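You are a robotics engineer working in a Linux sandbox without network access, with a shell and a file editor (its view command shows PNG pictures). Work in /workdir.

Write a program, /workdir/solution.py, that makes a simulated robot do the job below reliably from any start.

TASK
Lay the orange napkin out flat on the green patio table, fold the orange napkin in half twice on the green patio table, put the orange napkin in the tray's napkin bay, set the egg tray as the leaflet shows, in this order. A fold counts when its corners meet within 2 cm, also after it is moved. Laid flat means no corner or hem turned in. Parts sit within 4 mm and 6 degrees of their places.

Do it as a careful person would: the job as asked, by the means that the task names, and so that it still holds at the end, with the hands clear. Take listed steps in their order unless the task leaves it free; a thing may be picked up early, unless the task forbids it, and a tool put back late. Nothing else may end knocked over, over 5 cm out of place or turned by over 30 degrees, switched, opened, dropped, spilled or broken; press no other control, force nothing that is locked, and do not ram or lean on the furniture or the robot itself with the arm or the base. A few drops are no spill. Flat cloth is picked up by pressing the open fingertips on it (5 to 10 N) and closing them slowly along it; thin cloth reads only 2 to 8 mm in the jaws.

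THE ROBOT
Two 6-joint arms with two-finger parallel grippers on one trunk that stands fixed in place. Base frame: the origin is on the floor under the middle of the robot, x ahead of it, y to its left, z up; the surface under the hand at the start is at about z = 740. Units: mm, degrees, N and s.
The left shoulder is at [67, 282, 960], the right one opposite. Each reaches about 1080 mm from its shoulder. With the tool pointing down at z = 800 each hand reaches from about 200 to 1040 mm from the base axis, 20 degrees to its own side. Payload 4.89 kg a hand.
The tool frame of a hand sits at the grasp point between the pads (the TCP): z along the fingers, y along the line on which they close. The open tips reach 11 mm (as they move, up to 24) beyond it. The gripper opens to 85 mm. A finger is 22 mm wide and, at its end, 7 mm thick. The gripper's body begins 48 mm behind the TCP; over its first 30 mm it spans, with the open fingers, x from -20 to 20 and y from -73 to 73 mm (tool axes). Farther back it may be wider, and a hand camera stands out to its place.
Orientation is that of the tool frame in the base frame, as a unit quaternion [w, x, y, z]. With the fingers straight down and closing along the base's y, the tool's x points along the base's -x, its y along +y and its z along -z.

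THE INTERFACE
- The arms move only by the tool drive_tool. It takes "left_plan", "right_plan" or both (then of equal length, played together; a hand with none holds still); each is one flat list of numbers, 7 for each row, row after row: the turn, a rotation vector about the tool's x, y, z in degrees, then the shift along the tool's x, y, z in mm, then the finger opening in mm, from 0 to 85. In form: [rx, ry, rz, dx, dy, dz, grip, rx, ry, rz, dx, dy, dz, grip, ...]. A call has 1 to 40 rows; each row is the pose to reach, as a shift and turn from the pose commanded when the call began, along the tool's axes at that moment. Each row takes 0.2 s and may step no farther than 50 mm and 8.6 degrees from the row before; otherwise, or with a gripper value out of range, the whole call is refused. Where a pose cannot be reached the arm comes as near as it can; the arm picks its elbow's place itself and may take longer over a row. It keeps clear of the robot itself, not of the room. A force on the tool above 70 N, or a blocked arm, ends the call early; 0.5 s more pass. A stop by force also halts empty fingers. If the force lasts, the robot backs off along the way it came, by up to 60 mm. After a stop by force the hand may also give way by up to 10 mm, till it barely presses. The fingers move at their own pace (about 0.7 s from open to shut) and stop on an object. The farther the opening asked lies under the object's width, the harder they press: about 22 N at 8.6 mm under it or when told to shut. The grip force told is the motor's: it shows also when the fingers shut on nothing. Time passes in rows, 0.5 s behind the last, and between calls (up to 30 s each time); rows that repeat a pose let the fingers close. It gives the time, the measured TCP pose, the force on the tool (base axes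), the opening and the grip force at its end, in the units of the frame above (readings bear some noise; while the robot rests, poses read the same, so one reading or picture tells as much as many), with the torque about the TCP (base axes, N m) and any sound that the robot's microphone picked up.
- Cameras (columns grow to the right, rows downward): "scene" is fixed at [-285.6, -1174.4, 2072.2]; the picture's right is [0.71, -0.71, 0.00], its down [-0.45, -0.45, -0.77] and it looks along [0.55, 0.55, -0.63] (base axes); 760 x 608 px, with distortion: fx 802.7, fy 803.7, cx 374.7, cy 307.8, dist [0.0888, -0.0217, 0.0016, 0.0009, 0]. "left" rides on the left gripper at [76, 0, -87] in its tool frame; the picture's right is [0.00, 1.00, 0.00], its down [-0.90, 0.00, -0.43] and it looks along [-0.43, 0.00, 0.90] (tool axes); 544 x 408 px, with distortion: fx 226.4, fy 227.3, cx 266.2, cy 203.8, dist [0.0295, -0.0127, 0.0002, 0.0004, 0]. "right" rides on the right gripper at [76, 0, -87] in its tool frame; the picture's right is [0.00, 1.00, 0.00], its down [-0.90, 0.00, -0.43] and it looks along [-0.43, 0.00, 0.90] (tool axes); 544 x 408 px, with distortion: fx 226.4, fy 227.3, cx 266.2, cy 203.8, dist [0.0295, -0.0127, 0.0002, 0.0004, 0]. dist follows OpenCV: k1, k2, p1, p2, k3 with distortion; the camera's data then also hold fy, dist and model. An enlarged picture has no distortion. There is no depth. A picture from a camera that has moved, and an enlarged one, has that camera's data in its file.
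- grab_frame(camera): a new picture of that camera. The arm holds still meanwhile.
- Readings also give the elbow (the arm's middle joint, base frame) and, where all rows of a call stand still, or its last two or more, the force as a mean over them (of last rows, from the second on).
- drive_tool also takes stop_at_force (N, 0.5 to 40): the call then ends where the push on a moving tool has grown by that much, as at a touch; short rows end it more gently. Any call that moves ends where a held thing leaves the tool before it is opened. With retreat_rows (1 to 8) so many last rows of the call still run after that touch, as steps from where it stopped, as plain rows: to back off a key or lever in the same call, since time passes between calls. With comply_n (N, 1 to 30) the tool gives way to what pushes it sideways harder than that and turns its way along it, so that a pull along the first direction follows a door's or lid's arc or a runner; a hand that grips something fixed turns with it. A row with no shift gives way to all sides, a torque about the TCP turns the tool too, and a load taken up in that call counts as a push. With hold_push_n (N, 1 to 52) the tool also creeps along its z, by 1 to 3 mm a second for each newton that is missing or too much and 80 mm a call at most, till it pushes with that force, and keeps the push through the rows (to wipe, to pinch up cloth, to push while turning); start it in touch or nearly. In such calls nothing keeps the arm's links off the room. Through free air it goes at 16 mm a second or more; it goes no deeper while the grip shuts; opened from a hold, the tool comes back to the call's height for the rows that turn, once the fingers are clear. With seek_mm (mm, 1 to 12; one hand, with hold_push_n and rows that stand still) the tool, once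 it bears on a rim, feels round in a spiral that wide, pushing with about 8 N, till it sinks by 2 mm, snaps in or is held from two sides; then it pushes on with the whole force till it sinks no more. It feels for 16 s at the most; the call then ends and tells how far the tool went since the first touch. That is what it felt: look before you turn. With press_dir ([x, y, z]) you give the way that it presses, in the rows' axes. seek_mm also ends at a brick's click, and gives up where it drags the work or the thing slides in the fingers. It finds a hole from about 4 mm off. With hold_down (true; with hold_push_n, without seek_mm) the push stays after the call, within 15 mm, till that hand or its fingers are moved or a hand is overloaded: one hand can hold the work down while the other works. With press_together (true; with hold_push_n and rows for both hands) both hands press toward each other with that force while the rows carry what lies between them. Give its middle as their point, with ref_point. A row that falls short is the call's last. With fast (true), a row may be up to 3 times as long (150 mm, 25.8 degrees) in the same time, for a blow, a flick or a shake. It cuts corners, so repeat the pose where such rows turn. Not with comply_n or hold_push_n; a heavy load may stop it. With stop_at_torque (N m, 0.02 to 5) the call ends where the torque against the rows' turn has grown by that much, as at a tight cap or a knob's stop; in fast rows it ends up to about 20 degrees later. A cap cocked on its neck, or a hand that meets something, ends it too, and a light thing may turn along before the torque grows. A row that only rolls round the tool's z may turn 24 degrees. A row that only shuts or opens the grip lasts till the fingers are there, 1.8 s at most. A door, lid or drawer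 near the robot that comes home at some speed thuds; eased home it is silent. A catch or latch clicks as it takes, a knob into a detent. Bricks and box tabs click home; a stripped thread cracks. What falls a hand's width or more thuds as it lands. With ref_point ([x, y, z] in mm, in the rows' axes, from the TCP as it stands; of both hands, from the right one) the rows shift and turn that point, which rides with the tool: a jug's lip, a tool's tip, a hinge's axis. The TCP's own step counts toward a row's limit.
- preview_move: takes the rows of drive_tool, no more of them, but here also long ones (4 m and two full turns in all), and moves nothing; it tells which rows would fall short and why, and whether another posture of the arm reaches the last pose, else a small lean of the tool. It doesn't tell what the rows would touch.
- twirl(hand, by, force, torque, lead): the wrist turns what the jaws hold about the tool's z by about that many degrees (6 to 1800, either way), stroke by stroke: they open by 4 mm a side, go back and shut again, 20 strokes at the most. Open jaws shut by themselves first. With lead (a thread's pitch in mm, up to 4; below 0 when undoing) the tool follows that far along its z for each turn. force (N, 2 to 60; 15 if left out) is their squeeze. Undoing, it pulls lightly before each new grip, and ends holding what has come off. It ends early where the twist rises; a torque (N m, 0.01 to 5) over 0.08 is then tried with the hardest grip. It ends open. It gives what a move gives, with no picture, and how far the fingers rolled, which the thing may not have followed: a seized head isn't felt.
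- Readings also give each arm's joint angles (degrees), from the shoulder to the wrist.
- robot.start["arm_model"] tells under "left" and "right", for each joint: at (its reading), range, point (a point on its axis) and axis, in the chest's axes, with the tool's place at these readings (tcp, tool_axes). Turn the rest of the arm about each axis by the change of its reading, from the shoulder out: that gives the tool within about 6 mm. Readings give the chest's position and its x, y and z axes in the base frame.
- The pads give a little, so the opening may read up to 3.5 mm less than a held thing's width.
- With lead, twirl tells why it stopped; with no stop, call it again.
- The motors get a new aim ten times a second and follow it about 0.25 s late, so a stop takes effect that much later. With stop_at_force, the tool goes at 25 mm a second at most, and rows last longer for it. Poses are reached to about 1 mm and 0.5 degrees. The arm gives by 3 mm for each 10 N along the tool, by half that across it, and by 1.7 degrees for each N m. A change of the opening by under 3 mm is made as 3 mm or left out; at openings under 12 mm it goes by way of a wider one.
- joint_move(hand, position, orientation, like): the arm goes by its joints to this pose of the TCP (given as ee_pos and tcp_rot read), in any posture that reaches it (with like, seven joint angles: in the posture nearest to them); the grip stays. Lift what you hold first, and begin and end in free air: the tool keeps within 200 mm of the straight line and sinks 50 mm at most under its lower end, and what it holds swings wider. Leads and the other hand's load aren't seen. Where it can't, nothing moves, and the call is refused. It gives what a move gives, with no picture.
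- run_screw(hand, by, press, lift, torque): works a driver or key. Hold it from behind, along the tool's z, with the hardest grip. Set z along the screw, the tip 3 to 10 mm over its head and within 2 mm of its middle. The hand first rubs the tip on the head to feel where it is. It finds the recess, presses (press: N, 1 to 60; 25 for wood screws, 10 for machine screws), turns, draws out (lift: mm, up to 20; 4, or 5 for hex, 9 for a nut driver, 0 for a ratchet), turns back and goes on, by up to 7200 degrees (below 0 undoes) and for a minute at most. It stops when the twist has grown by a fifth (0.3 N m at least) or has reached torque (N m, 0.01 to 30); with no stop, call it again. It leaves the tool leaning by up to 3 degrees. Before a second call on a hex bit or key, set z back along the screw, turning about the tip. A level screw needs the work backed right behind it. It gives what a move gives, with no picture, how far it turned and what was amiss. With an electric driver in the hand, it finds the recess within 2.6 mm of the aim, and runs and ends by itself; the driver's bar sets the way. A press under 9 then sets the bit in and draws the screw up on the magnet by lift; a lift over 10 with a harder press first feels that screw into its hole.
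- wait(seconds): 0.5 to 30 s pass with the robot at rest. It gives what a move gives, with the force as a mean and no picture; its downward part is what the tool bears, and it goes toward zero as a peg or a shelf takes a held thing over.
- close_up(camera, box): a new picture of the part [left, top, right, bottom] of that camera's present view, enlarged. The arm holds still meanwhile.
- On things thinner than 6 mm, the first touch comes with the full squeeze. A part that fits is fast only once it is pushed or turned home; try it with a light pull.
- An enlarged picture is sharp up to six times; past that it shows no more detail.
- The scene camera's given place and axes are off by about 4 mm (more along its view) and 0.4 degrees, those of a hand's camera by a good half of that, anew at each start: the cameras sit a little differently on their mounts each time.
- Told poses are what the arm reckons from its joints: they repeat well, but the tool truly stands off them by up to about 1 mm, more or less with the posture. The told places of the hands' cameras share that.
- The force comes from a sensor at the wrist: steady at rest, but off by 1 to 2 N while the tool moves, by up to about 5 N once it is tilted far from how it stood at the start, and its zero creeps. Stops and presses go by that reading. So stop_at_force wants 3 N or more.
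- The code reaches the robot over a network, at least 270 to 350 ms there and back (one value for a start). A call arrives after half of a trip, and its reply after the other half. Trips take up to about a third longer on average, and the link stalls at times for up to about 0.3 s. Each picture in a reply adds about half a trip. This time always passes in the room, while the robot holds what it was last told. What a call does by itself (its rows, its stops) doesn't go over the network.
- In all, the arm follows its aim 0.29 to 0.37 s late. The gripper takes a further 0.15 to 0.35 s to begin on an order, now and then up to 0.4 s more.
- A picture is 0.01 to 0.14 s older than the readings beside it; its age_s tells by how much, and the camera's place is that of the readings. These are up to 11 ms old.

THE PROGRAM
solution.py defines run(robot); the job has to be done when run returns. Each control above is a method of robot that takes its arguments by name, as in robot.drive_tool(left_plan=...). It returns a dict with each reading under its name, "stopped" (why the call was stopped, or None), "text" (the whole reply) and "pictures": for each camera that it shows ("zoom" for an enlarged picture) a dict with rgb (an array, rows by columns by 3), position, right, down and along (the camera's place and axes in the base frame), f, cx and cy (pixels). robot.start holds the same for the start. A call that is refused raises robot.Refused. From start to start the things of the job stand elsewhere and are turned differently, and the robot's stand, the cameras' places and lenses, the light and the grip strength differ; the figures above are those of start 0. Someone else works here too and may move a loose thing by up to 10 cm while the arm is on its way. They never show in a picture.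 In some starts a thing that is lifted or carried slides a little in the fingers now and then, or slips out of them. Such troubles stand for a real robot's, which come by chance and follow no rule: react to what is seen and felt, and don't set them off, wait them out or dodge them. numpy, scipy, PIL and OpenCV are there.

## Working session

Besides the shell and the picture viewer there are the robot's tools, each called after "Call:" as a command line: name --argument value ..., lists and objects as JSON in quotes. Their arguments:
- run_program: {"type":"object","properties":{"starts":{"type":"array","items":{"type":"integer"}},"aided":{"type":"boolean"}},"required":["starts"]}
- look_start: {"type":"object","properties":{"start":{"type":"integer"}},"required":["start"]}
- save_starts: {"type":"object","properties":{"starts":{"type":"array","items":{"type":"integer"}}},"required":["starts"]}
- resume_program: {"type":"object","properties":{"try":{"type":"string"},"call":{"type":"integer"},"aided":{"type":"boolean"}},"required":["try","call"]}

Start 0 reads:
time: 0.0
left_ee_pos: [661.4, 318.4, 1016.4]
left_tcp_rot: [0.0, 0.0, 1.0, 0.0]
left_contact_force: [0.0, 0.0, 0.0]
left_moment: [0.0, 0.0, 0.0]
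left_width: 85.1
left_grasp_force: 0.0
left_joint angles: [-3.1, 16.2, 0.0, 90.0, 106.2, 90.0, -3.1]
left_elbow: [178.9, 419.1, 1367.9]
right_ee_pos: [655.8, -230.5, 1046.1]
right_tcp_rot: [0.0, 0.0, 1.0, 0.0]
right_contact_force: [0.0, 0.0, 0.0]
right_moment: [0.0, 0.0, 0.0]
right_width: 85.1
right_grasp_force: 0.1
right_joint angles: [5.3, 17.3, 0.0, 84.1, 101.4, 90.0, 5.3]
right_elbow: [185.0, -401.0, 1366.0]
chest position: [0.1, -0.2, 960.1]
chest axes: [[1.0, -0.0002, 0.0], [0.0002, 1.0, 0.0], [0.0, 0.0, 1.0]]
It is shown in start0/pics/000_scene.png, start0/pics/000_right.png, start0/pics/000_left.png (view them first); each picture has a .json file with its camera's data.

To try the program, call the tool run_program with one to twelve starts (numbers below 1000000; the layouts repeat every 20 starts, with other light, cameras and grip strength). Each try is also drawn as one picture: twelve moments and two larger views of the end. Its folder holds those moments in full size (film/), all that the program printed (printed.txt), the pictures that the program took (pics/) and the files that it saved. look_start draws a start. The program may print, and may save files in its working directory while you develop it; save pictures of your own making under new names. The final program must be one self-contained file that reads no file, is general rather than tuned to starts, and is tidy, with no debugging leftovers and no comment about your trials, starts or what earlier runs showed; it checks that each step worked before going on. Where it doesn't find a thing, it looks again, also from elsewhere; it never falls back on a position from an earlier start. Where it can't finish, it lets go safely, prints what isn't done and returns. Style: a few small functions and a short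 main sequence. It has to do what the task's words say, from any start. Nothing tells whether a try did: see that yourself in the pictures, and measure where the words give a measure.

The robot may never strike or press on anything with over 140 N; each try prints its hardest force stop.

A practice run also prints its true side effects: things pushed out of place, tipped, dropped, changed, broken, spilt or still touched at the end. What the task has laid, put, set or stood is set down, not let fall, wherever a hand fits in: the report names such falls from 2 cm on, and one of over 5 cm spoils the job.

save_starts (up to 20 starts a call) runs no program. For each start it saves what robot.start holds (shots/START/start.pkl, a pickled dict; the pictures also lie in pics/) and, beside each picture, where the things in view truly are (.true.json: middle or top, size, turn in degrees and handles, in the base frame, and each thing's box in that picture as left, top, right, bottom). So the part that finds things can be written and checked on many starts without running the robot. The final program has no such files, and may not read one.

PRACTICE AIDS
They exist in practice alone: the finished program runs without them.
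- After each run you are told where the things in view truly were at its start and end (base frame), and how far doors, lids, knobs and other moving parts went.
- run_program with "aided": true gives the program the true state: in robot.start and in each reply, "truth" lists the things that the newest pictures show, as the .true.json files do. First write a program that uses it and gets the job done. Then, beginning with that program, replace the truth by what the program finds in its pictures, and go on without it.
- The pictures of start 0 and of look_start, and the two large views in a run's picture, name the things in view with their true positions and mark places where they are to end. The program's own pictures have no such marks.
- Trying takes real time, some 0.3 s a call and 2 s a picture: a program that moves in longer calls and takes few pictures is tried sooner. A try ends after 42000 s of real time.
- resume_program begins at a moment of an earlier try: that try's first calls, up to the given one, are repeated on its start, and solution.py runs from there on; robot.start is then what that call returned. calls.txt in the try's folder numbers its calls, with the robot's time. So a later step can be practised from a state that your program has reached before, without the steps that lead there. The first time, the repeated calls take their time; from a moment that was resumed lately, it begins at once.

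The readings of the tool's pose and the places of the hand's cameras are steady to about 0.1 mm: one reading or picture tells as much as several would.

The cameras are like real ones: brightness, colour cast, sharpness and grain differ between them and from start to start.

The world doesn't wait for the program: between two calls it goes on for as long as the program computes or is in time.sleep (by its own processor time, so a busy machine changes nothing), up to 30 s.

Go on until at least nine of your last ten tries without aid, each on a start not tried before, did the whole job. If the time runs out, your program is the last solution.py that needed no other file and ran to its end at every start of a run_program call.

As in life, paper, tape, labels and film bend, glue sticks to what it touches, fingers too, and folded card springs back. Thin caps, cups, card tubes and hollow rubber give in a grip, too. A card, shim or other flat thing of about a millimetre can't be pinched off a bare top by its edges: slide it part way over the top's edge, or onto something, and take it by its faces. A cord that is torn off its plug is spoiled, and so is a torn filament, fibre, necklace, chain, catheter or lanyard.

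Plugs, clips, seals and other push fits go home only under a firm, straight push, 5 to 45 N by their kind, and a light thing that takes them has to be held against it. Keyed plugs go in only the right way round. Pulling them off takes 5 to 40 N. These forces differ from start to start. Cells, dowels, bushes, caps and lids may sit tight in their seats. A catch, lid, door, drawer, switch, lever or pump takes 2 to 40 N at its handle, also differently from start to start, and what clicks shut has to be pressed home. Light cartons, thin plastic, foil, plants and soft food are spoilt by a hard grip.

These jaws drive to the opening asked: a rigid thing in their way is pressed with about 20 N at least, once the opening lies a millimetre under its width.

```bash
cd /workdir; ls -laR . | head -50; cat start0/pics/*.json; nproc; free -g; python -V
```

```text
.:
total 16
drwxr-xr-x  4 agent agent 4096 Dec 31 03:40 .
drwxr-xr-x 22 root  root  4096 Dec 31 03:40 ..
drwxr-xr-x  2 agent agent 4096 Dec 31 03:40 pics
drwxr-xr-x  3 agent agent 4096 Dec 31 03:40 start0

./pics:
total 8
drwxr-xr-x 2 agent agent 4096 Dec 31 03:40 .
drwxr-xr-x 4 agent agent 4096 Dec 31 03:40 ..

./start0:
total 12
drwxr-xr-x 3 agent agent 4096 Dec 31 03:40 .
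drwxr-xr-x 4 agent agent 4096 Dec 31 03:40 ..
drwxr-xr-x 2 agent agent 4096 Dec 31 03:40 pics

./start0/pics:
total 1412
drwxr-xr-x 2 agent agent   4096 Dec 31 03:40 .
drwxr-xr-x 3 agent agent   4096 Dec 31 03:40 ..
-rw-r--r-- 1 agent agent    271 Jan  1  1970 000_left.json
-rw-r--r-- 1 agent agent 316234 Jan  1  1970 000_left.png
-rw-r--r-- 1 agent agent    271 Jan  1  1970 000_right.json
-rw-r--r-- 1 agent agent 360691 Jan  1  1970 000_right.png
-rw-r--r-- 1 agent agent    277 Jan  1  1970 000_scene.json
-rw-r--r-- 1 agent agent 738542 Jan  1  1970 000_scene.png
{"position": [585.7, 318.4, 1104.5], "right": [0.0002, 1.0, -0.001], "down": [0.9026, 0.0002, 0.4303], "along": [0.4303, -0.0009, -0.9026], "f": 226.4, "cx": 266.2, "cy": 203.8, "fy": 227.3, "dist": [0.0295, -0.0127, 0.0002, 0.0004, 0], "model": "radial", "age_s": 0.015}{"position": [580.0, -230.1, 1133.2], "right": [0.0001, 1.0, -0.0003], "down": [0.9027, -0.0, 0.4303], "along": [0.4303, -0.0003, -0.9027], "f": 226.4, "cx": 266.2, "cy": 203.8, "fy": 227.3, "dist": [0.0295, -0.0127, 0.0002, 0.0004, 0], "model": "radial", "age_s": 0.033}{"position": [-285.6, -1174.4, 2072.2], "right": [0.7086, -0.7056, 0.0], "down": [-0.4471, -0.4491, -0.7736], "along": [0.5458, 0.5482, -0.6337], "f": 802.7, "cx": 374.7, "cy": 307.8, "fy": 803.7, "dist": [0.0888, -0.0217, 0.0016, 0.0009, 0], "model": "radial", "age_s": 0.062}2
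               total        used        free      shared  buff/cache   available
Mem:               3           0           3           0           0           3
Swap:              0           0           0
Python 3.13.15
```

View /workdir/start0/pics/000_scene.png

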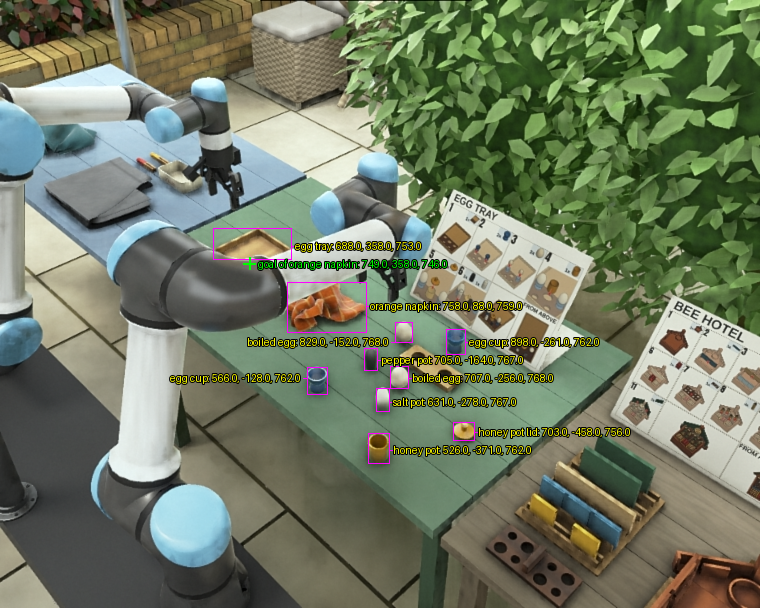

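View /workdir/start0/pics/000_right.png

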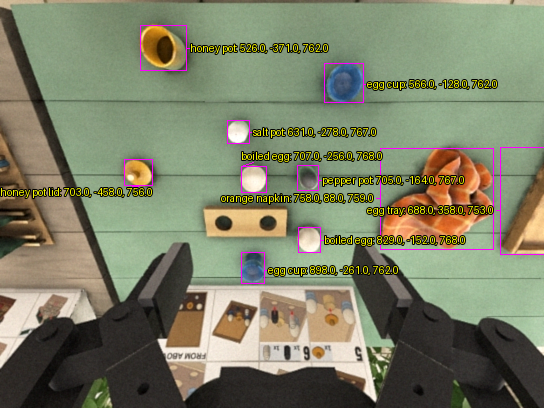

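View /workdir/start0/pics/000_left.png

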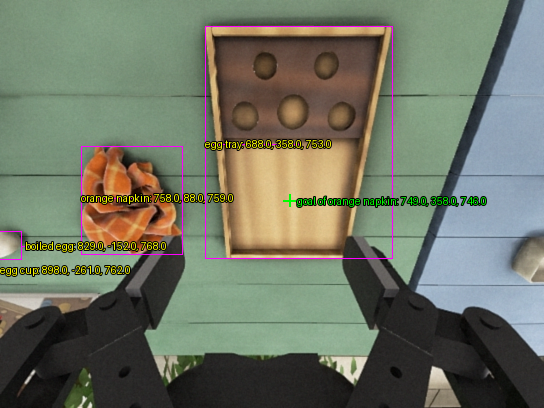

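Call:
save_starts --starts '[0,1,2,3,4,5,6,7,8,9,10,11,12,13,14,15,16,17,18,19]'

```text
shots/0: start.pkl, pics/000_scene.true.json, pics/000_right.true.json, pics/000_left.true.json
shots/1: start.pkl, pics/000_scene.true.json, pics/000_right.true.json, pics/000_left.true.json
shots/2: start.pkl, pics/000_scene.true.json, pics/000_right.true.json, pics/000_left.true.json
shots/3: start.pkl, pics/000_scene.true.json, pics/000_right.true.json, pics/000_left.true.json
shots/4: start.pkl, pics/000_scene.true.json, pics/000_right.true.json, pics/000_left.true.json
shots/5: start.pkl, pics/000_scene.true.json, pics/000_right.true.json, pics/000_left.true.json
shots/6: start.pkl, pics/000_scene.true.json, pics/000_right.true.json, pics/000_left.true.json
shots/7: start.pkl, pics/000_scene.true.json, pics/000_right.true.json, pics/000_left.true.json
shots/8: start.pkl, pics/000_scene.true.json, pics/000_right.true.json, pics/000_left.true.json
shots/9: start.pkl, pics/000_scene.true.json, pics/000_right.true.json, pics/000_left.true.json
shots/10: start.pkl, pics/000_scene.true.json, pics/000_right.true.json, pics/000_left.true.json
shots/11: start.pkl, pics/000_scene.true.json, pics/000_right.true.json, pics/000_left.true.json
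shots/12: start.pkl, pics/000_scene.true.json, pics/000_right.true.json, pics/000_left.true.json
shots/13: start.pkl, pics/000_scene.true.json, pics/000_right.true.json, pics/000_left.true.json
shots/14: start.pkl, pics/000_scene.true.json, pics/000_right.true.json, pics/000_left.true.json
shots/15: start.pkl, pics/000_scene.true.json, pics/000_right.true.json, pics/000_left.true.json
shots/16: start.pkl, pics/000_scene.true.json, pics/000_right.true.json, pics/000_left.true.json
shots/17: start.pkl, pics/000_scene.true.json, pics/000_right.true.json, pics/000_left.true.json
shots/18: start.pkl, pics/000_scene.true.json, pics/000_right.true.json, pics/000_left.true.json
shots/19: start.pkl, pics/000_scene.true.json, pics/000_right.true.json, pics/000_left.true.json
```

```bash
cd /workdir; ls -R shots/0; cat shots/0/pics/000_scene.true.json; echo; python -c "
import pickle
d=pickle.load(open('shots/0/start.pkl','rb'))
for k,v in d.items():
    if k=='pictures':
        for c,p in v.items(): print(c,{a:(b if a!='rgb' else b.shape) for a,b in p.items()})
    else: print(k,repr(v))
"; pip list 2>/dev/null
```

```text
shots/0:
pics
start.pkl

shots/0/pics:
000_left.json
000_left.png
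000_left.true.json
000_right.json
000_right.png
000_right.true.json
000_scene.json
000_scene.png
000_scene.true.json
{"time_s": 0.0, "things": [{"name": "orange napkin", "centre": [758.0, 88.0, 759.0], "corners": [[822.0, 161.0, 741.0], [687.0, 131.0, 741.0], [662.0, 52.0, 741.0], [841.0, -4.0, 746.0]], "top_z": 800.0, "own_corners": [[736.0, 119.0, 741.0], [662.0, 52.0, 741.0], [827.0, 41.0, 743.0], [822.0, 161.0, 741.0]], "lies_open": 0.24, "box": [287, 282, 366, 332]}, {"name": "green patio table", "top": [830.0, 20.0, 740.0], "size": [1190.0, 710.0], "yaw": -90.0}, {"name": "tray's napkin bay", "top": [749.0, 358.0, 746.0], "size": [206.0, 206.0], "yaw": -90.0}, {"name": "egg cup", "centre": [898.0, -261.0, 762.0], "size": [46.0, 46.0, 44.0], "yaw": 42.0, "tilt": 0, "foot_top_z": [740.0, 784.0], "box": [446, 329, 465, 354]}, {"name": "boiled egg", "centre": [829.0, -152.0, 768.0], "size": [43.0, 43.0, 56.0], "yaw": 159.0, "tilt": 0, "foot_top_z": [740.0, 796.0], "box": [395, 322, 412, 342]}, {"name": "egg cup", "centre": [566.0, -128.0, 762.0], "size": [46.0, 46.0, 44.0], "yaw": 35.0, "tilt": 0, "foot_top_z": [740.0, 784.0], "box": [307, 367, 327, 394]}, {"name": "boiled egg", "centre": [707.0, -256.0, 768.0], "size": [43.0, 43.0, 56.0], "yaw": -109.0, "tilt": 0, "foot_top_z": [740.0, 796.0], "box": [390, 366, 408, 388]}, {"name": "salt pot", "centre": [631.0, -278.0, 767.0], "size": [30.0, 30.0, 54.0], "yaw": 36.0, "tilt": 0, "foot_top_z": [740.0, 794.0], "box": [376, 388, 389, 411]}, {"name": "pepper pot", "centre": [705.0, -164.0, 767.0], "size": [30.0, 30.0, 54.0], "yaw": -84.0, "tilt": 0, "foot_top_z": [740.0, 794.0], "box": [364, 348, 377, 370]}, {"name": "honey pot", "centre": [526.0, -371.0, 762.0], "size": [44.0, 44.0, 44.0], "yaw": -28.0, "tilt": 0, "foot_top_z":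 [740.0, 784.0], "box": [368, 433, 389, 463]}, {"name": "honey pot lid", "centre": [703.0, -458.0, 756.0], "size": [46.0, 46.0, 32.0], "yaw": -135.0, "tilt": 0, "foot_top_z": [740.0, 772.0], "box": [453, 422, 474, 440]}, {"name": "egg tray", "centre": [688.0, 358.0, 753.0], "size": [224.0, 346.0, 26.0], "yaw": -90.0, "tilt": 0, "foot_top_z": [740.0, 766.0], "box": [213, 228, 291, 259]}]}
stopped None
text 'time: 0.0\nleft_ee_pos: [661.4, 318.4, 1016.4]\nleft_tcp_rot: [0.0, 0.0, 1.0, 0.0]\nleft_contact_force: [0.0, 0.0, 0.0]\nleft_moment: [0.0, 0.0, 0.0]\nleft_width: 85.1\nleft_grasp_force: 0.0\nleft_joint angles: [-3.1, 16.2, 0.0, 90.0, 106.2, 90.0, -3.1]\nleft_elbow: [178.9, 419.1, 1367.9]\nright_ee_pos: [655.8, -230.5, 1046.1]\nright_tcp_rot: [0.0, 0.0, 1.0, 0.0]\nright_contact_force: [0.0, 0.0, 0.0]\nright_moment: [0.0, 0.0, 0.0]\nright_width: 85.1\nright_grasp_force: 0.1\nright_joint angles: [5.3, 17.3, 0.0, 84.1, 101.4, 90.0, 5.3]\nright_elbow: [185.0, -401.0, 1366.0]\nchest position: [0.1, -0.2, 960.1]\nchest axes: [[1.0, -0.0002, 0.0], [0.0002, 1.0, 0.0], [0.0, 0.0, 1.0]]'
time 0.0
left_ee_pos [661.4, 318.4, 1016.4]
left_tcp_rot [0.0, 0.0, 1.0, 0.0]
left_contact_force [0.0, 0.0, 0.0]
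left_moment [0.0, 0.0, 0.0]
left_width 85.1
left_grasp_force 0.0
left_joint angles [-3.1, 16.2, 0.0, 90.0, 106.2, 90.0, -3.1]
left_elbow [178.9, 419.1, 1367.9]
right_ee_pos [655.8, -230.5, 1046.1]
right_tcp_rot [0.0, 0.0, 1.0, 0.0]
right_contact_force [0.0, 0.0, 0.0]
right_moment [0.0, 0.0, 0.0]
right_width 85.1
right_grasp_force 0.1
right_joint angles [5.3, 17.3, 0.0, 84.1, 101.4, 90.0, 5.3]
right_elbow [185.0, -401.0, 1366.0]
chest position [0.1, -0.2, 960.1]
chest axes [[1.0, -0.0002, 0.0], [0.0002, 1.0, 0.0], [0.0, 0.0, 1.0]]
scene {'position': array([ -285.6, -1174.4,  2072.2]), 'right': array([ 0.7086, -0.7056,  0.    ]), 'down': array([-0.4471, -0.4491, -0.7736]), 'along': array([ 0.5458,  0.5482, -0.6337]), 'f': 802.7, 'cx': 374.7, 'cy': 307.8, 'fy': 803.7, 'dist': array([ 0.0888, -0.0217,  0.0016,  0.0009,  0.    ]), 'model': 'radial', 'age_s': 0.062, 'rgb': (608, 760, 3)}
right {'position': array([ 580. , -230.1, 1133.2]), 'right': array([ 1.e-04,  1.e+00, -3.e-04]), 'down': array([ 0.9027, -0.    ,  0.4303]), 'along': array([ 4.303e-01, -3.000e-04, -9.027e-01]), 'f': 226.4, 'cx': 266.2, 'cy': 203.8, 'fy': 227.3, 'dist': array([ 0.0295, -0.0127,  0.0002,  0.0004,  0.    ]), 'model': 'radial', 'age_s': 0.033, 'rgb': (408, 544, 3)}
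left {'position': array([ 585.7,  318.4, 1104.5]), 'right': array([ 2.e-04,  1.e+00, -1.e-03]), 'down': array([9.026e-01, 2.000e-04, 4.303e-01]), 'along': array([ 4.303e-01, -9.000e-04, -9.026e-01]), 'f': 226.4, 'cx': 266.2, 'cy': 203.8, 'fy': 227.3, 'dist': array([ 0.0295, -0.0127,  0.0002,  0.0004,  0.    ]), 'model': 'radial', 'age_s': 0.015, 'rgb': (408, 544, 3)}
arm_model {'left': {'at': [-3.13, 16.22, 0.0, 90.04, 106.25, 89.96, -3.11], 'range': [[-170.0, 170.0], [-95.0, 112.0], [0.0, 0.0], [2.0, 164.0], [-66.0, 273.0], [-170.0, 170.0], [-175.0, 175.0]], 'point': [[60.0, 420.0, 0.0], [67.6, 282.2, 0.0], [67.6, 282.2, 0.0], [179.0, 419.5, 408.1], [554.7, 440.1, 298.3], [561.6, 313.3, 298.3], [661.5, 318.7, 198.2]], 'axis': [[0.0, 0.0, -1.0], [-0.0547, 0.9985, 0.0], [0.0, 0.0, 0.0], [-0.0547, 0.9985, 0.0], [0.0547, -0.9985, 0.0], [0.9985, 0.0547, -0.0004], [0.0003, 0.0007, 1.0]], 'slides': [False, False, False, False, False, False, False], 'tcp': [661.4, 318.6, 56.2], 'tool_axes': [[-1.0, -0.0004, 0.0003], [-0.0004, 1.0, -0.0007], [-0.0003, -0.0007, -1.0]]}, 'right': {'at': [5.26, 17.34, 0.0, 84.09, 101.42, 90.0, 5.27], 'range': [[-170.0, 170.0], [-95.0, 112.0], [0.0, 0.0], [2.0, 164.0], [-66.0, 273.0], [-170.0, 170.0], [-175.0, 175.0]], 'point': [[60.0, -420.0, 0.0], [47.3, -282.6, 0.0], [47.3, -282.6, 0.0], [185.5, -401.4, 405.7], [568.1, -366.2, 328.0], [556.5, -239.7, 328.0], [656.0, -230.5, 227.9]], 'axis': [[0.0, 0.0, 1.0], [-0.0918, 0.9958, 0.0], [0.0, 0.0, 0.0], [-0.0918, 0.9958, 0.0], [0.0918, -0.9958, 0.0], [-0.9958, -0.0918, 0.0002], [-0.0002, 0.0, -1.0]], 'slides': [False, False, False, False, False, False, False], 'tcp': [656.0, -230.5, 85.9], 'tool_axes': [[-1.0, 0.0001, 0.0002], [0.0001, 1.0, 0.0], [-0.0002, 0.0, -1.0]]}}
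```

```bash
cd /workdir; mkdir -p v; python -c "
from PIL import Image, ImageDraw
for g in range(5):
    W=Image.new('RGB',(1520,1216))
    for i in range(4):
        s=g*4+i
        im=Image.open(f'shots/{s}/pics/000_scene.png'); ImageDraw.Draw(im).text((5,5),str(s),fill='red',font_size=30)
        W.paste(im,((i%2)*760,(i//2)*608))
    W.save(f'v/scene{g}.png')
"
```

```text
(no output)
```

View /workdir/v/scene0.png

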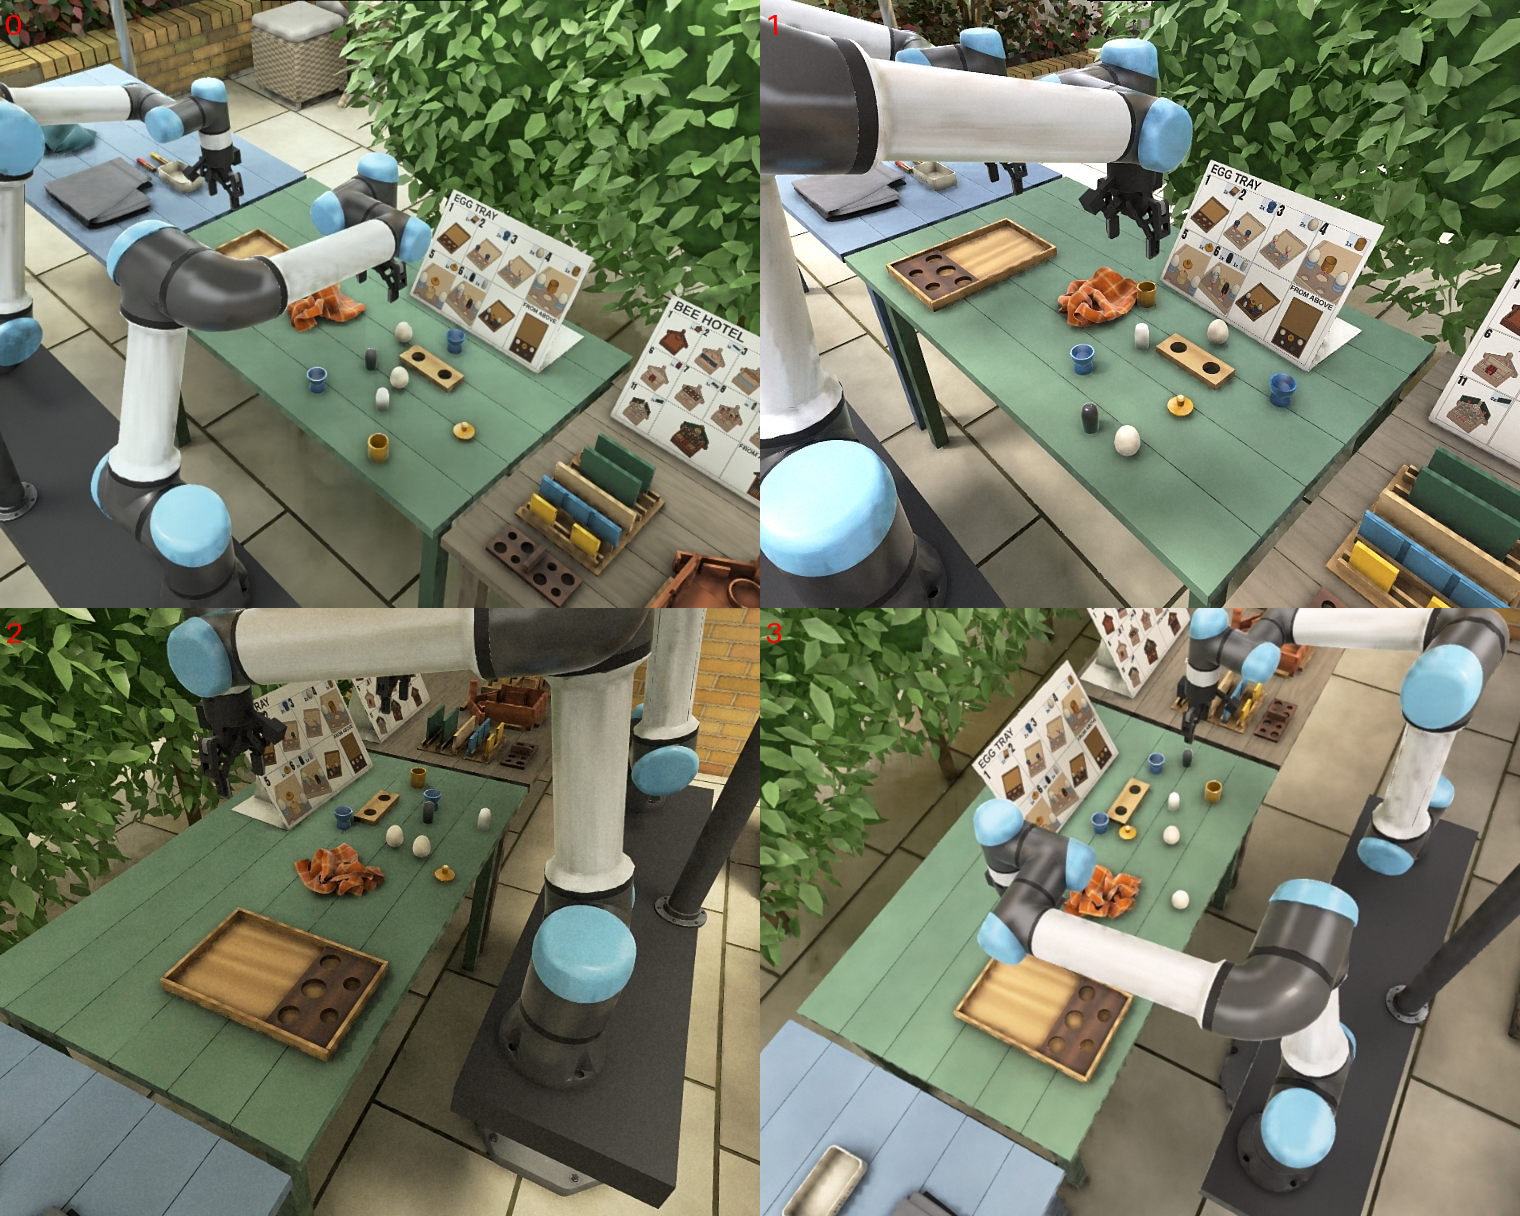

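```bash
cd /workdir; python -c "
import json,pickle
for s in range(20):
    T={}
    out=[]
    seen=set()
    for c in ['scene','left','right']:
        for t in json.load(open(f'shots/{s}/pics/000_{c}.true.json'))['things']:
            k=(t['name'],tuple(t.get('centre',t.get('top'))))
            if k in seen: continue
            seen.add(k); out.append(t)
    d=pickle.load(open(f'shots/{s}/start.pkl','rb'))
    print('==',s,d['left_ee_pos'],d['right_ee_pos'],d['chest position'])
    print('; '.join(f\"{t['name'].replace('green patio ','').replace('orange ','')} {[int(x) for x in t.get('centre',t.get('top'))]}\"+(f\" {t.get('size')} y{t.get('yaw')}\" if 'tray' in t['name'] or 'table' in t['name'] else '')+(f\" tilt{t['tilt']}\" if t.get('tilt') else '')+(f\" open{t['lies_open']}\" if 'lies_open' in t else '') for t in out))
from PIL import Image, ImageDraw
for g in range(2):
    W=Image.new('RGB',(544*4,408*5))
    for i in range(10):
        s=g*10+i
        for j,c in enumerate(['right','left']):
            im=Image.open(f'shots/{s}/pics/000_{c}.png'); ImageDraw.Draw(im).text((5,5),str(s),fill='red',font_size=30)
            W.paste(im,((i%2)*1088+j*544,(i//2)*408))
    W.save(f'v/hand{g}.jpg',quality=90)
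"
```

```text
== 0 [661.4, 318.4, 1016.4] [655.8, -230.5, 1046.1] [0.1, -0.2, 960.1]
napkin [758, 88, 759] open0.24; table [830, 20, 740] [1190.0, 710.0] y-90.0; tray's napkin bay [749, 358, 746] [206.0, 206.0] y-90.0; egg cup [898, -261, 762]; boiled egg [829, -152, 768]; egg cup [566, -128, 762]; boiled egg [707, -256, 768]; salt pot [631, -278, 767]; pepper pot [705, -164, 767]; honey pot [526, -371, 762]; honey pot lid [703, -458, 756]; egg tray [688, 358, 753] [224.0, 346.0, 26.0] y-90.0
== 1 [642.9, 143.5, 979.0] [601.8, -299.7, 1031.3] [-0.2, -0.1, 960.1]
napkin [694, -81, 756] open0.28; table [730, -80, 740] [1190.0, 710.0] y-90.0; tray's napkin bay [649, 258, 746] [206.0, 206.0] y-90.0; egg cup [533, -228, 762]; boiled egg [456, -435, 768]; egg cup [737, -547, 762]; boiled egg [784, -363, 768]; salt pot [664, -261, 767]; pepper pot [445, -353, 767]; honey pot [779, -162, 762]; honey pot lid [588, -435, 756]; egg tray [588, 258, 753] [224.0, 346.0, 26.0] y-90.0; leaflet [944, -339, 873]
== 2 [655.6, 328.9, 1056.8] [597.9, -154.1, 1040.8] [0.1, 0.1, 960.0]
napkin [588, 135, 758] open0.24; table [680, 120, 740] [1190.0, 710.0] y-90.0; tray's napkin bay [599, 458, 746] [206.0, 206.0] y-90.0; egg cup [692, -62, 762]; boiled egg [460, -30, 768]; egg cup [523, -249, 762]; boiled egg [536, -40, 768]; salt pot [367, -216, 767]; pepper pot [507, -184, 767]; honey pot [609, -350, 762]; honey pot lid [378, 26, 756]; leaflet [886, -191, 873]; egg tray [538, 458, 753] [224.0, 346.0, 26.0] y-90.0
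== 3 [672.7, 306.1, 1072.4] [604.9, -361.2, 1009.9] [0.2, -0.0, 959.9]
napkin [667, 27, 759] open0.25; table [780, 20, 740] [1190.0, 710.0] y-90.0; tray's napkin bay [699, 358, 746] [206.0, 206.0] y-90.0; egg cup [776, -159, 762]; boiled egg [587, -211, 768]; egg cup [736, -422, 762]; boiled egg [479, -39, 768]; salt pot [631, -318, 767]; pepper pot [666, -482, 767]; honey pot [549, -402, 762]; honey pot lid [701, -176, 756]; egg tray [638, 358, 753] [224.0, 346.0, 26.0] y-90.0; divider board [585, -713, 776]; leaflet [964, -219, 873]
== 4 [613.9, 310.4, 990.2] [533.3, -170.6, 1016.1] [0.0, -0.1, 960.0]
napkin [736, 103, 760] open0.23; table [830, 70, 740] [1190.0, 710.0] y-90.0; tray's napkin bay [749, 408, 746] [206.0, 206.0] y-90.0; egg cup [791, -369, 762]; boiled egg [528, 5, 768]; egg cup [581, -87, 762]; boiled egg [616, -278, 768]; salt pot [692, -426, 767]; pepper pot [661, -80, 767]; honey pot [803, -82, 762]; honey pot lid [531, -250, 756]; egg tray [688, 408, 753] [224.0, 346.0, 26.0] y-90.0
== 5 [543.1, 138.9, 1015.9] [646.2, -292.9, 1058.8] [0.1, 0.1, 960.0]
napkin [646, 4, 759] open0.26; table [780, 20, 740] [1190.0, 710.0] y-90.0; tray's napkin bay [699, 358, 746] [206.0, 206.0] y-90.0; egg cup [493, -505, 762]; boiled egg [604, -144, 768]; egg cup [577, -498, 762]; boiled egg [710, -453, 768]; salt pot [497, -66, 767]; pepper pot [824, -149, 767]; honey pot [628, -399, 762]; honey pot lid [620, -276, 756]; egg tray [638, 358, 753] [224.0, 346.0, 26.0] y-90.0; leaflet [978, -328, 873]
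== 6 [552.1, 95.3, 1077.9] [593.6, -482.2, 1025.1] [-0.2, 0.0, 960.1]
napkin [834, -14, 760] open0.25; table [880, -80, 740] [1190.0, 710.0] y-90.0; tray's napkin bay [799, 258, 746] [206.0, 206.0] y-90.0; egg cup [704, -330, 762]; boiled egg [809, -227, 768]; egg cup [605, -270, 762]; boiled egg [853, -513, 768]; salt pot [578, -551, 767]; pepper pot [923, -189, 767]; honey pot [767, -527, 762]; honey pot lid [701, -237, 756]; egg tray [738, 258, 753] [224.0, 346.0, 26.0] y-90.0; divider board [685, -813, 776]
== 7 [627.2, 311.7, 995.7] [632.6, -272.7, 1040.5] [0.0, 0.2, 959.9]
napkin [709, 138, 760] open0.23; table [780, 120, 740] [1190.0, 710.0] y-90.0; tray's napkin bay [699, 458, 746] [206.0, 206.0] y-90.0; egg cup [588, -198, 762]; boiled egg [645, -96, 760] tilt105; egg cup [624, -50, 762]; boiled egg [532, -69, 768]; salt pot [575, -269, 767]; pepper pot [503, -285, 767]; honey pot [632, -333, 762]; honey pot lid [767, -310, 756]; egg tray [638, 458, 753] [224.0, 346.0, 26.0] y-90.0; leaflet [957, -229, 873]; divider board [585, -613, 776]
== 8 [541.4, 351.0, 1037.6] [570.9, -171.0, 1078.8] [0.2, -0.1, 960.1]
napkin [702, 106, 760] open0.27; table [780, 120, 740] [1190.0, 710.0] y-90.0; tray's napkin bay [699, 458, 746] [206.0, 206.0] y-90.0; egg cup [637, -420, 762]; boiled egg [573, -244, 768]; egg cup [583, -129, 762]; boiled egg [611, -42, 768]; salt pot [499, -23, 767]; pepper pot [479, -130, 767]; honey pot [511, -296, 762]; honey pot lid [831, -302, 756]; egg tray [638, 458, 753] [224.0, 346.0, 26.0] y-90.0
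== 9 [686.5, 239.6, 998.1] [566.9, -229.7, 1012.5] [0.0, 0.1, 960.1]
napkin [802, 105, 759] open0.23; table [830, 70, 740] [1190.0, 710.0] y-90.0; tray's napkin bay [749, 408, 746] [206.0, 206.0] y-90.0; egg cup [595, -169, 762]; boiled egg [743, -139, 768]; egg cup [819, -340, 762]; boiled egg [562, -243, 768]; salt pot [582, -77, 767]; pepper pot [867, -211, 767]; honey pot [763, -425, 762]; honey pot lid [692, -275, 756]; egg tray [688, 408, 753] [224.0, 346.0, 26.0] y-90.0
== 10 [615.8, 383.3, 997.6] [550.7, -103.2, 1046.2] [0.1, -0.0, 960.0]
napkin [737, 188, 760] open0.27; table [830, 120, 740] [1190.0, 710.0] y-90.0; tray's napkin bay [749, 458, 746] [206.0, 206.0] y-90.0; egg cup [663, -272, 762]; boiled egg [717, -127, 768]; egg cup [828, -41, 762]; boiled egg [569, -36, 768]; salt pot [700, -61, 767]; pepper pot [586, -136, 767]; honey pot [918, -87, 762]; honey pot lid [602, -399, 756]; egg tray [688, 458, 753] [224.0, 346.0, 26.0] y-90.0
== 11 [530.6, 181.1, 1079.8] [626.9, -356.7, 1038.7] [0.0, -0.0, 960.0]
napkin [614, 145, 758] open0.22; table [680, 70, 740] [1190.0, 710.0] y-90.0; tray's napkin bay [599, 408, 746] [206.0, 206.0] y-90.0; egg cup [400, -439, 762]; boiled egg [626, -81, 768]; egg cup [552, -403, 762]; boiled egg [596, -262, 768]; salt pot [396, -318, 767]; pepper pot [645, -345, 767]; honey pot [434, -221, 762]; honey pot lid [723, -441, 756]; egg tray [538, 408, 753] [224.0, 346.0, 26.0] y-90.0; leaflet [874, -112, 873]; divider board [485, -663, 776]; roof board [635, -710, 790]; roof board [685, -710, 790]
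== 12 [676.9, 254.5, 1052.2] [529.4, -184.2, 1065.8] [-0.1, -0.0, 960.0]
napkin [708, 123, 759] open0.28; table [830, 70, 740] [1190.0, 710.0] y-90.0; tray's napkin bay [749, 408, 746] [206.0, 206.0] y-90.0; egg cup [883, -248, 762]; boiled egg [693, -462, 768]; egg cup [876, -95, 762]; boiled egg [759, -76, 768]; salt pot [610, -71, 767]; pepper pot [657, -296, 767]; honey pot [582, -277, 762]; honey pot lid [835, -365, 756]; egg tray [688, 408, 753] [224.0, 346.0, 26.0] y-90.0
== 13 [554.4, 79.7, 1001.2] [597.7, -350.4, 1022.5] [-0.1, -0.1, 960.1]
napkin [619, -37, 760] open0.23; table [730, -80, 740] [1190.0, 710.0] y-90.0; tray's napkin bay [649, 258, 746] [206.0, 206.0] y-90.0; egg cup [728, -580, 762]; boiled egg [793, -312, 768]; egg cup [782, -493, 762]; boiled egg [644, -397, 768]; salt pot [688, -221, 767]; pepper pot [509, -591, 767]; honey pot [551, -443, 762]; honey pot lid [643, -483, 756]; egg tray [588, 258, 753] [224.0, 346.0, 26.0] y-90.0; leaflet [945, -349, 873]
== 14 [550.3, 231.7, 1052.6] [517.1, -216.7, 1086.5] [-0.1, 0.0, 959.9]
napkin [737, 74, 760] open0.28; table [830, 20, 740] [1190.0, 710.0] y-90.0; tray's napkin bay [749, 358, 746] [206.0, 206.0] y-90.0; egg cup [723, -135, 762]; boiled egg [852, -178, 768]; egg cup [554, -434, 762]; boiled egg [741, -309, 768]; salt pot [588, -156, 767]; pepper pot [720, -238, 767]; honey pot [548, -303, 762]; honey pot lid [625, -225, 756]; egg tray [688, 358, 753] [224.0, 346.0, 26.0] y-90.0
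== 15 [576.0, 162.8, 1059.8] [556.7, -328.8, 1001.8] [0.0, -0.2, 960.0]
napkin [666, -14, 760] open0.25; table [780, -30, 740] [1190.0, 710.0] y-90.0; tray's napkin bay [699, 308, 746] [206.0, 206.0] y-90.0; egg cup [696, -450, 762]; boiled egg [486, -310, 768]; egg cup [501, -234, 762]; boiled egg [818, -223, 768]; salt pot [560, -578, 767]; pepper pot [469, -105, 767]; honey pot [558, -463, 762]; honey pot lid [830, -358, 756]; egg tray [638, 308, 753] [224.0, 346.0, 26.0] y-90.0
== 16 [561.5, 323.3, 1031.6] [690.3, -224.3, 1021.0] [0.3, 0.0, 960.1]
napkin [597, 110, 758] open0.31; table [730, 70, 740] [1190.0, 710.0] y-90.0; tray's napkin bay [649, 408, 746] [206.0, 206.0] y-90.0; egg cup [634, -77, 762]; boiled egg [643, -198, 768]; egg cup [617, -427, 762]; boiled egg [760, -286, 768]; salt pot [769, -25, 767]; pepper pot [567, -213, 767]; honey pot [720, -388, 762]; honey pot lid [574, -296, 756]; egg tray [588, 408, 753] [224.0, 346.0, 26.0] y-90.0; leaflet [940, -196, 873]
== 17 [645.3, 361.6, 1061.3] [667.4, -262.1, 1077.2] [-0.1, 0.1, 960.0]
napkin [636, 153, 759] open0.25; table [780, 120, 740] [1190.0, 710.0] y-90.0; tray's napkin bay [699, 458, 746] [206.0, 206.0] y-90.0; egg cup [626, -105, 762]; boiled egg [821, -56, 768]; egg cup [648, -284, 762]; boiled egg [663, -30, 768]; salt pot [571, -293, 767]; pepper pot [831, -165, 767]; honey pot [518, -84, 762]; honey pot lid [612, -194, 756]; egg tray [638, 458, 753] [224.0, 346.0, 26.0] y-90.0; leaflet [994, -210, 873]
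== 18 [696.1, 243.6, 979.9] [604.1, -293.6, 1065.8] [0.0, -0.1, 960.0]
napkin [631, 76, 759] open0.27; table [680, 70, 740] [1190.0, 710.0] y-90.0; tray's napkin bay [599, 408, 746] [206.0, 206.0] y-90.0; egg cup [511, -463, 762]; boiled egg [597, -164, 768]; egg cup [521, -70, 762]; boiled egg [440, -297, 768]; salt pot [429, -227, 767]; pepper pot [410, -83, 767]; honey pot [651, -404, 762]; honey pot lid [531, -272, 756]; egg tray [538, 408, 753] [224.0, 346.0, 26.0] y-90.0; leaflet [872, -226, 873]
== 19 [671.6, 174.3, 1019.0] [583.0, -370.1, 994.3] [0.0, 0.2, 960.0]
napkin [598, 4, 758] open0.2; table [730, -30, 740] [1190.0, 710.0] y-90.0; tray's napkin bay [649, 308, 746] [206.0, 206.0] y-90.0; egg cup [470, -184, 762]; boiled egg [697, -178, 768]; egg cup [601, -314, 762]; boiled egg [754, -525, 768]; salt pot [524, -315, 767]; pepper pot [605, -225, 767]; honey pot [784, -333, 762]; honey pot lid [450, -368, 756]; egg tray [588, 308, 753] [224.0, 346.0, 26.0] y-90.0; leaflet [941, -217, 873]
```

View /workdir/v/hand0.jpg

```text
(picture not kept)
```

```bash
cd /workdir
cat > lib0.py <<'E'
import numpy as np, cv2, time
from scipy.spatial.transform import Rotation as Rot, Slerp
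DOWN = Rot.from_quat([0,1,0,0])
def down(yaw=0, pitch=0, roll=0):
    return Rot.from_euler('z',yaw,degrees=True)*Rot.from_euler('y',pitch,degrees=True)*Rot.from_euler('x',roll,degrees=True)*DOWN
class Bot:
    def __init__(s, robot):
        s.r=robot; s.last=robot.start; s.n=0
        s.grip={h:(85. if s.last[h+'_width']>80 else 0. if s.last[h+'_grasp_force']>3 else s.last[h+'_width']) for h in('left','right')}
    def pos(s,h): return np.array(s.last[h+'_ee_pos'])
    def rot(s,h):
        w,x,y,z=s.last[h+'_tcp_rot']; return Rot.from_quat([x,y,z,w])
    def rows(s,h,poses):
        p0,R0=s.pos(h),s.rot(h); out=[]
        for p,R,g in poses:
            out+=list((R0.inv()*R).as_rotvec(degrees=True))+list(R0.inv().apply(np.array(p)-p0))+[g]
        return [float(v) for v in out]
    def path(s,ways,step=40,hold=0,**kw):
        """ways: list of {hand:(p,R,grip)}"""
        hands=sorted({h for w in ways for h in w}); cur={h:(s.pos(h),s.rot(h),s.grip[h]) for h in hands}; seq={h:[] for h in hands}
        for w in ways:
            tgt={h:tuple(c if v is None else v for v,c in zip(w.get(h,(None,)*3),cur[h])) for h in hands}
            st=w.get('step',step) if False else step
            n=max(1,max(int(np.ceil(max(np.linalg.norm(np.array(tgt[h][0])-cur[h][0])/st,np.degrees((cur[h][1].inv()*tgt[h][1]).magnitude())/(24 if kw.get('fast') else 8)))) for h in hands))
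            for h in hands:
                rv=(cur[h][1].inv()*tgt[h][1]).as_rotvec()
                for i in range(1,n+1):
                    a=i/n
                    seq[h].append((np.array(cur[h][0])*(1-a)+a*np.array(tgt[h][0]),cur[h][1]*Rot.from_rotvec(rv*a),cur[h][2]*(1-a)+a*tgt[h][2]))
            cur=tgt
        for h in hands: seq[h]+=[seq[h][-1]]*hold
        return s.play(seq,**kw)
    def play(s,seq,**kw):
        hands=list(seq); N=len(seq[hands[0]])
        for i in range(0,N,40):
            s.last=s.r.drive_tool(**{h+'_plan':s.rows(h,seq[h][i:i+40]) for h in hands},**kw)
            for h in hands: s.grip[h]=seq[h][i:i+40][-1][2]
            if s.last['stopped']:
                print('stopped:',s.last['stopped']); break
        return s.last
    def go(s,h,p=None,R=None,g=None,**kw): return s.path([{h:(p,R,g)}],**kw)
    def info(s,h): return f"t={s.last['time']} {h} p={s.pos(h)} F={s.last[h+'_contact_force']} w={s.last[h+'_width']} gf={s.last[h+'_grasp_force']}"
def project(pic,P):
    d=np.atleast_2d(P)-pic['position']; z=d@pic['along']; x=d@pic['right']/z; y=d@pic['down']/z
    if pic.get('dist') is not None:
        k1,k2,p1,p2,k3=pic['dist']; r=x*x+y*y; k=1+k1*r+k2*r*r+k3*r**3
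        x,y=x*k+2*p1*x*y+p2*(r+2*x*x),y*k+p1*(r+2*y*y)+2*p2*x*y
    return np.stack([pic['f']*x+pic['cx'],pic.get('fy',pic['f'])*y+pic['cy']],-1)
def box_round(pic,P):
    uv=project(pic,P); H,W=pic['rgb'].shape[:2]
    return [int(max(0,uv[:,0].min())),int(max(0,uv[:,1].min())),int(min(W,uv[:,0].max())),int(min(H,uv[:,1].max()))]
def truth(rep,name): return [t for t in (rep['truth']['things'] if isinstance(rep['truth'],dict) else rep['truth']) if t['name']==name]
E
cat > e1.py <<'E'
def run(robot):
    t0=time.time()
    b=Bot(robot); print(type(robot.start['truth']))
    T=np.array(truth(robot.start,'green patio table')[0]['top']); N=np.array(truth(robot.start,'orange napkin')[0]['centre'])
    r=b.path([{'right':([T[0]-130,T[1]-270,1020],down(0,-40),None),'left':([N[0]-0,N[1]+30,920],down(0,20),None)}])
    print(r['text'], r.keys(), list(r['pictures']), time.time()-t0)
    r=robot.grab_frame(camera='right'); print(r['text'], r.keys(), time.time()-t0)
    L=T+[200,-270,130]
    r=robot.close_up(camera='right',box=[120,60,420,290]); print(r['text'],{k:(v if k!='rgb' else v.shape) for k,v in r['pictures']['zoom'].items()}, time.time()-t0)
    r=robot.grab_frame(camera='left'); pic=r['pictures']['left']
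    r=robot.close_up(camera='left',box=box_round(pic,[N+[a,c,0] for a in(-100,100) for c in (-100,100)]))
    r=robot.close_up(camera='left',box=box_round(pic,[N+[a,c,0] for a in(-90,0) for c in (-90,0)]))
    print(time.time()-t0)
E
cat lib0.py e1.py > solution.py
```

```text
(no output)
```

Call:
run_program --starts '[0]' --aided true

```text
start 0: the program ran to its end; ended at 5 s after 6 calls; force stops 0; side effects: none; picture: runs/002_start0/film.png
truly, at the start (base frame, mm): orange napkin middle [758.0, 88.0, 759.0], its own corners [[736.0, 119.0, 741.0], [662.0, 52.0, 741.0], [827.0, 41.0, 743.0], [822.0, 161.0, 741.0]], 24% lying open; green patio table top [830.0, 20.0, 740.0], turned -90.0 degrees; tray's napkin bay top [749.0, 358.0, 746.0], turned -90.0 degrees; egg cup middle [898.0, -261.0, 762.0], turned 42.0 degrees; boiled egg middle [829.0, -152.0, 768.0], turned 159.0 degrees; egg cup middle [566.0, -128.0, 762.0], turned 35.0 degrees; boiled egg middle [707.0, -256.0, 768.0], turned -109.0 degrees; salt pot middle [631.0, -278.0, 767.0], turned 36.0 degrees; pepper pot middle [705.0, -164.0, 767.0], turned -84.0 degrees; honey pot middle [526.0, -371.0, 762.0], turned -28.0 degrees; honey pot lid middle [703.0, -458.0, 756.0], turned -135.0 degrees; egg tray middle [688.0, 358.0, 753.0], turned -90.0 degrees
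truly, at the end (base frame, mm): orange napkin middle [758.0, 88.0, 759.0], its own corners [[736.0, 119.0, 741.0], [662.0, 52.0, 741.0], [827.0, 41.0, 743.0], [822.0, 161.0, 741.0]], 24% lying open; green patio table top [830.0, 20.0, 740.0], turned -90.0 degrees; tray's napkin bay top [749.0, 358.0, 746.0], turned -90.0 degrees; egg cup middle [898.0, -261.0, 762.0], turned 42.0 degrees; boiled egg middle [829.0, -152.0, 768.0], turned 159.0 degrees; egg cup middle [566.0, -128.0, 762.0], turned 35.0 degrees; boiled egg middle [707.0, -256.0, 768.0], turned -109.0 degrees; salt pot middle [631.0, -278.0, 767.0], turned 36.0 degrees; pepper pot middle [705.0, -164.0, 767.0], turned -84.0 degrees; honey pot middle [526.0, -371.0, 762.0], turned -28.0 degrees; honey pot lid middle [703.0, -458.0, 756.0], turned -135.0 degrees; egg tray middle [688.0, 358.0, 753.0], turned -90.0 degrees; leaflet middle [1067.0, -247.0, 873.0], turned -90.0 degrees
<class 'list'>
time: 2.2
left_ee_pos: [757.9, 117.7, 920.1]
left_tcp_rot: [-0.173, 0.0, 0.985, 0.001]
left_contact_force: [0.2, 0.1, -0.9]
left_moment: [-0.05, 0.08, -0.04]
left_width: 85.1
left_grasp_force: 0.0
left_joint angles: [12.0, 53.5, 0.0, 41.2, 75.1, 86.0, 11.3]
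left_elbow: [393.0, 342.0, 1212.9]
right_ee_pos: [699.8, -250.0, 1020.2]
right_tcp_rot: [0.341, 0.0, 0.94, 0.001]
right_contact_force: [1.4, 0.9, 1.9]
right_moment: [-0.1, 0.32, -0.08]
right_width: 85.1
right_grasp_force: 0.1
right_joint angles: [4.2, 13.9, 0.0, 112.2, 166.0, 92.6, 3.2]
right_elbow: [161.1, -406.1, 1372.1]
left joints allow a turn about the tool's z of: [180.0, -160.0]
right joints allow a turn about the tool's z of: [170.0, -170.0]
chest position: [-0.1, -0.3, 960.1]
chest axes: [[1.0, -0.0002, 0.0002], [0.0002, 1.0, 0.0001], [-0.0002, -0.0001, 1.0]] dict_keys(['stopped', 'text', 'time', 'left_ee_pos', 'left_tcp_rot', 'left_contact_force', 'left_moment', 'left_width', 'left_grasp_force', 'left_joint angles', 'left_elbow', 'right_ee_pos', 'right_tcp_rot', 'right_contact_force', 'right_moment', 'right_width', 'right_grasp_force', 'right_joint angles', 'right_elbow', "left joints allow a turn about the tool's z of", "right joints allow a turn about the tool's z of", 'chest position', 'chest axes', 'truth', 'pictures']) [] 3.451874256134033
taken dict_keys(['stopped', 'text', 'taken', 'truth', 'pictures']) 4.975923299789429
1.80 times; it has an f, cx and cy of its own {'position': array([ 586.3, -249.6, 1038.3]), 'right': array([1.e-04, 1.e+00, 5.e-04]), 'down': array([ 4.169e-01, -5.000e-04,  9.090e-01]), 'along': array([ 9.090e-01,  1.000e-04, -4.169e-01]), 'f': 407.8, 'cx': 265.4, 'cy': 255.5, 'age_s': 0.016, 'rgb': (410, 544, 3)} 6.641275882720947
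10.37996220588684
```

```bash
cd /workdir; ls -R runs/002_start0; cat runs/002_start0/calls.txt; python -c "
from PIL import Image
import glob
fs=sorted(glob.glob('runs/002_start0/pics/*.png'));print(fs)
fs=[f for f in fs if 'zoom' in f]
W=Image.new('RGB',(1700,600))
x=0
for f in fs:
    im=Image.open(f);print(im.size);W.paste(im,(x,0));x+=im.size[0]
W.save('v/a.png')
"
```

```text
runs/002_start0:
calls.txt
film
film.png
pics
printed.txt
solution.py

runs/002_start0/film:
00_0s.png
01_0s.png
02_0s.png
03_0s.png
04_0s.png
05_0s.png
06_5s.png
07_5s.png
08_5s.png
09_5s.png
10_5s.png
11_5s.png

runs/002_start0/pics:
000_left.json
000_left.png
000_right.json
000_right.png
000_scene.json
000_scene.png
002_right.json
002_right.png
003_zoom.json
003_zoom.png
004_left.json
004_left.png
005_zoom.json
005_zoom.png
006_zoom.json
006_zoom.png
1 2.2 s drive_tool
2 2.5 s grab_frame
3 3.0 s close_up
4 3.5 s grab_frame
5 4.0 s close_up
6 4.4 s close_up
['runs/002_start0/pics/000_left.png', 'runs/002_start0/pics/000_right.png', 'runs/002_start0/pics/000_scene.png', 'runs/002_start0/pics/002_right.png', 'runs/002_start0/pics/003_zoom.png', 'runs/002_start0/pics/004_left.png', 'runs/002_start0/pics/005_zoom.png', 'runs/002_start0/pics/006_zoom.png']
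(544, 410)
(544, 410)
(544, 410)
```

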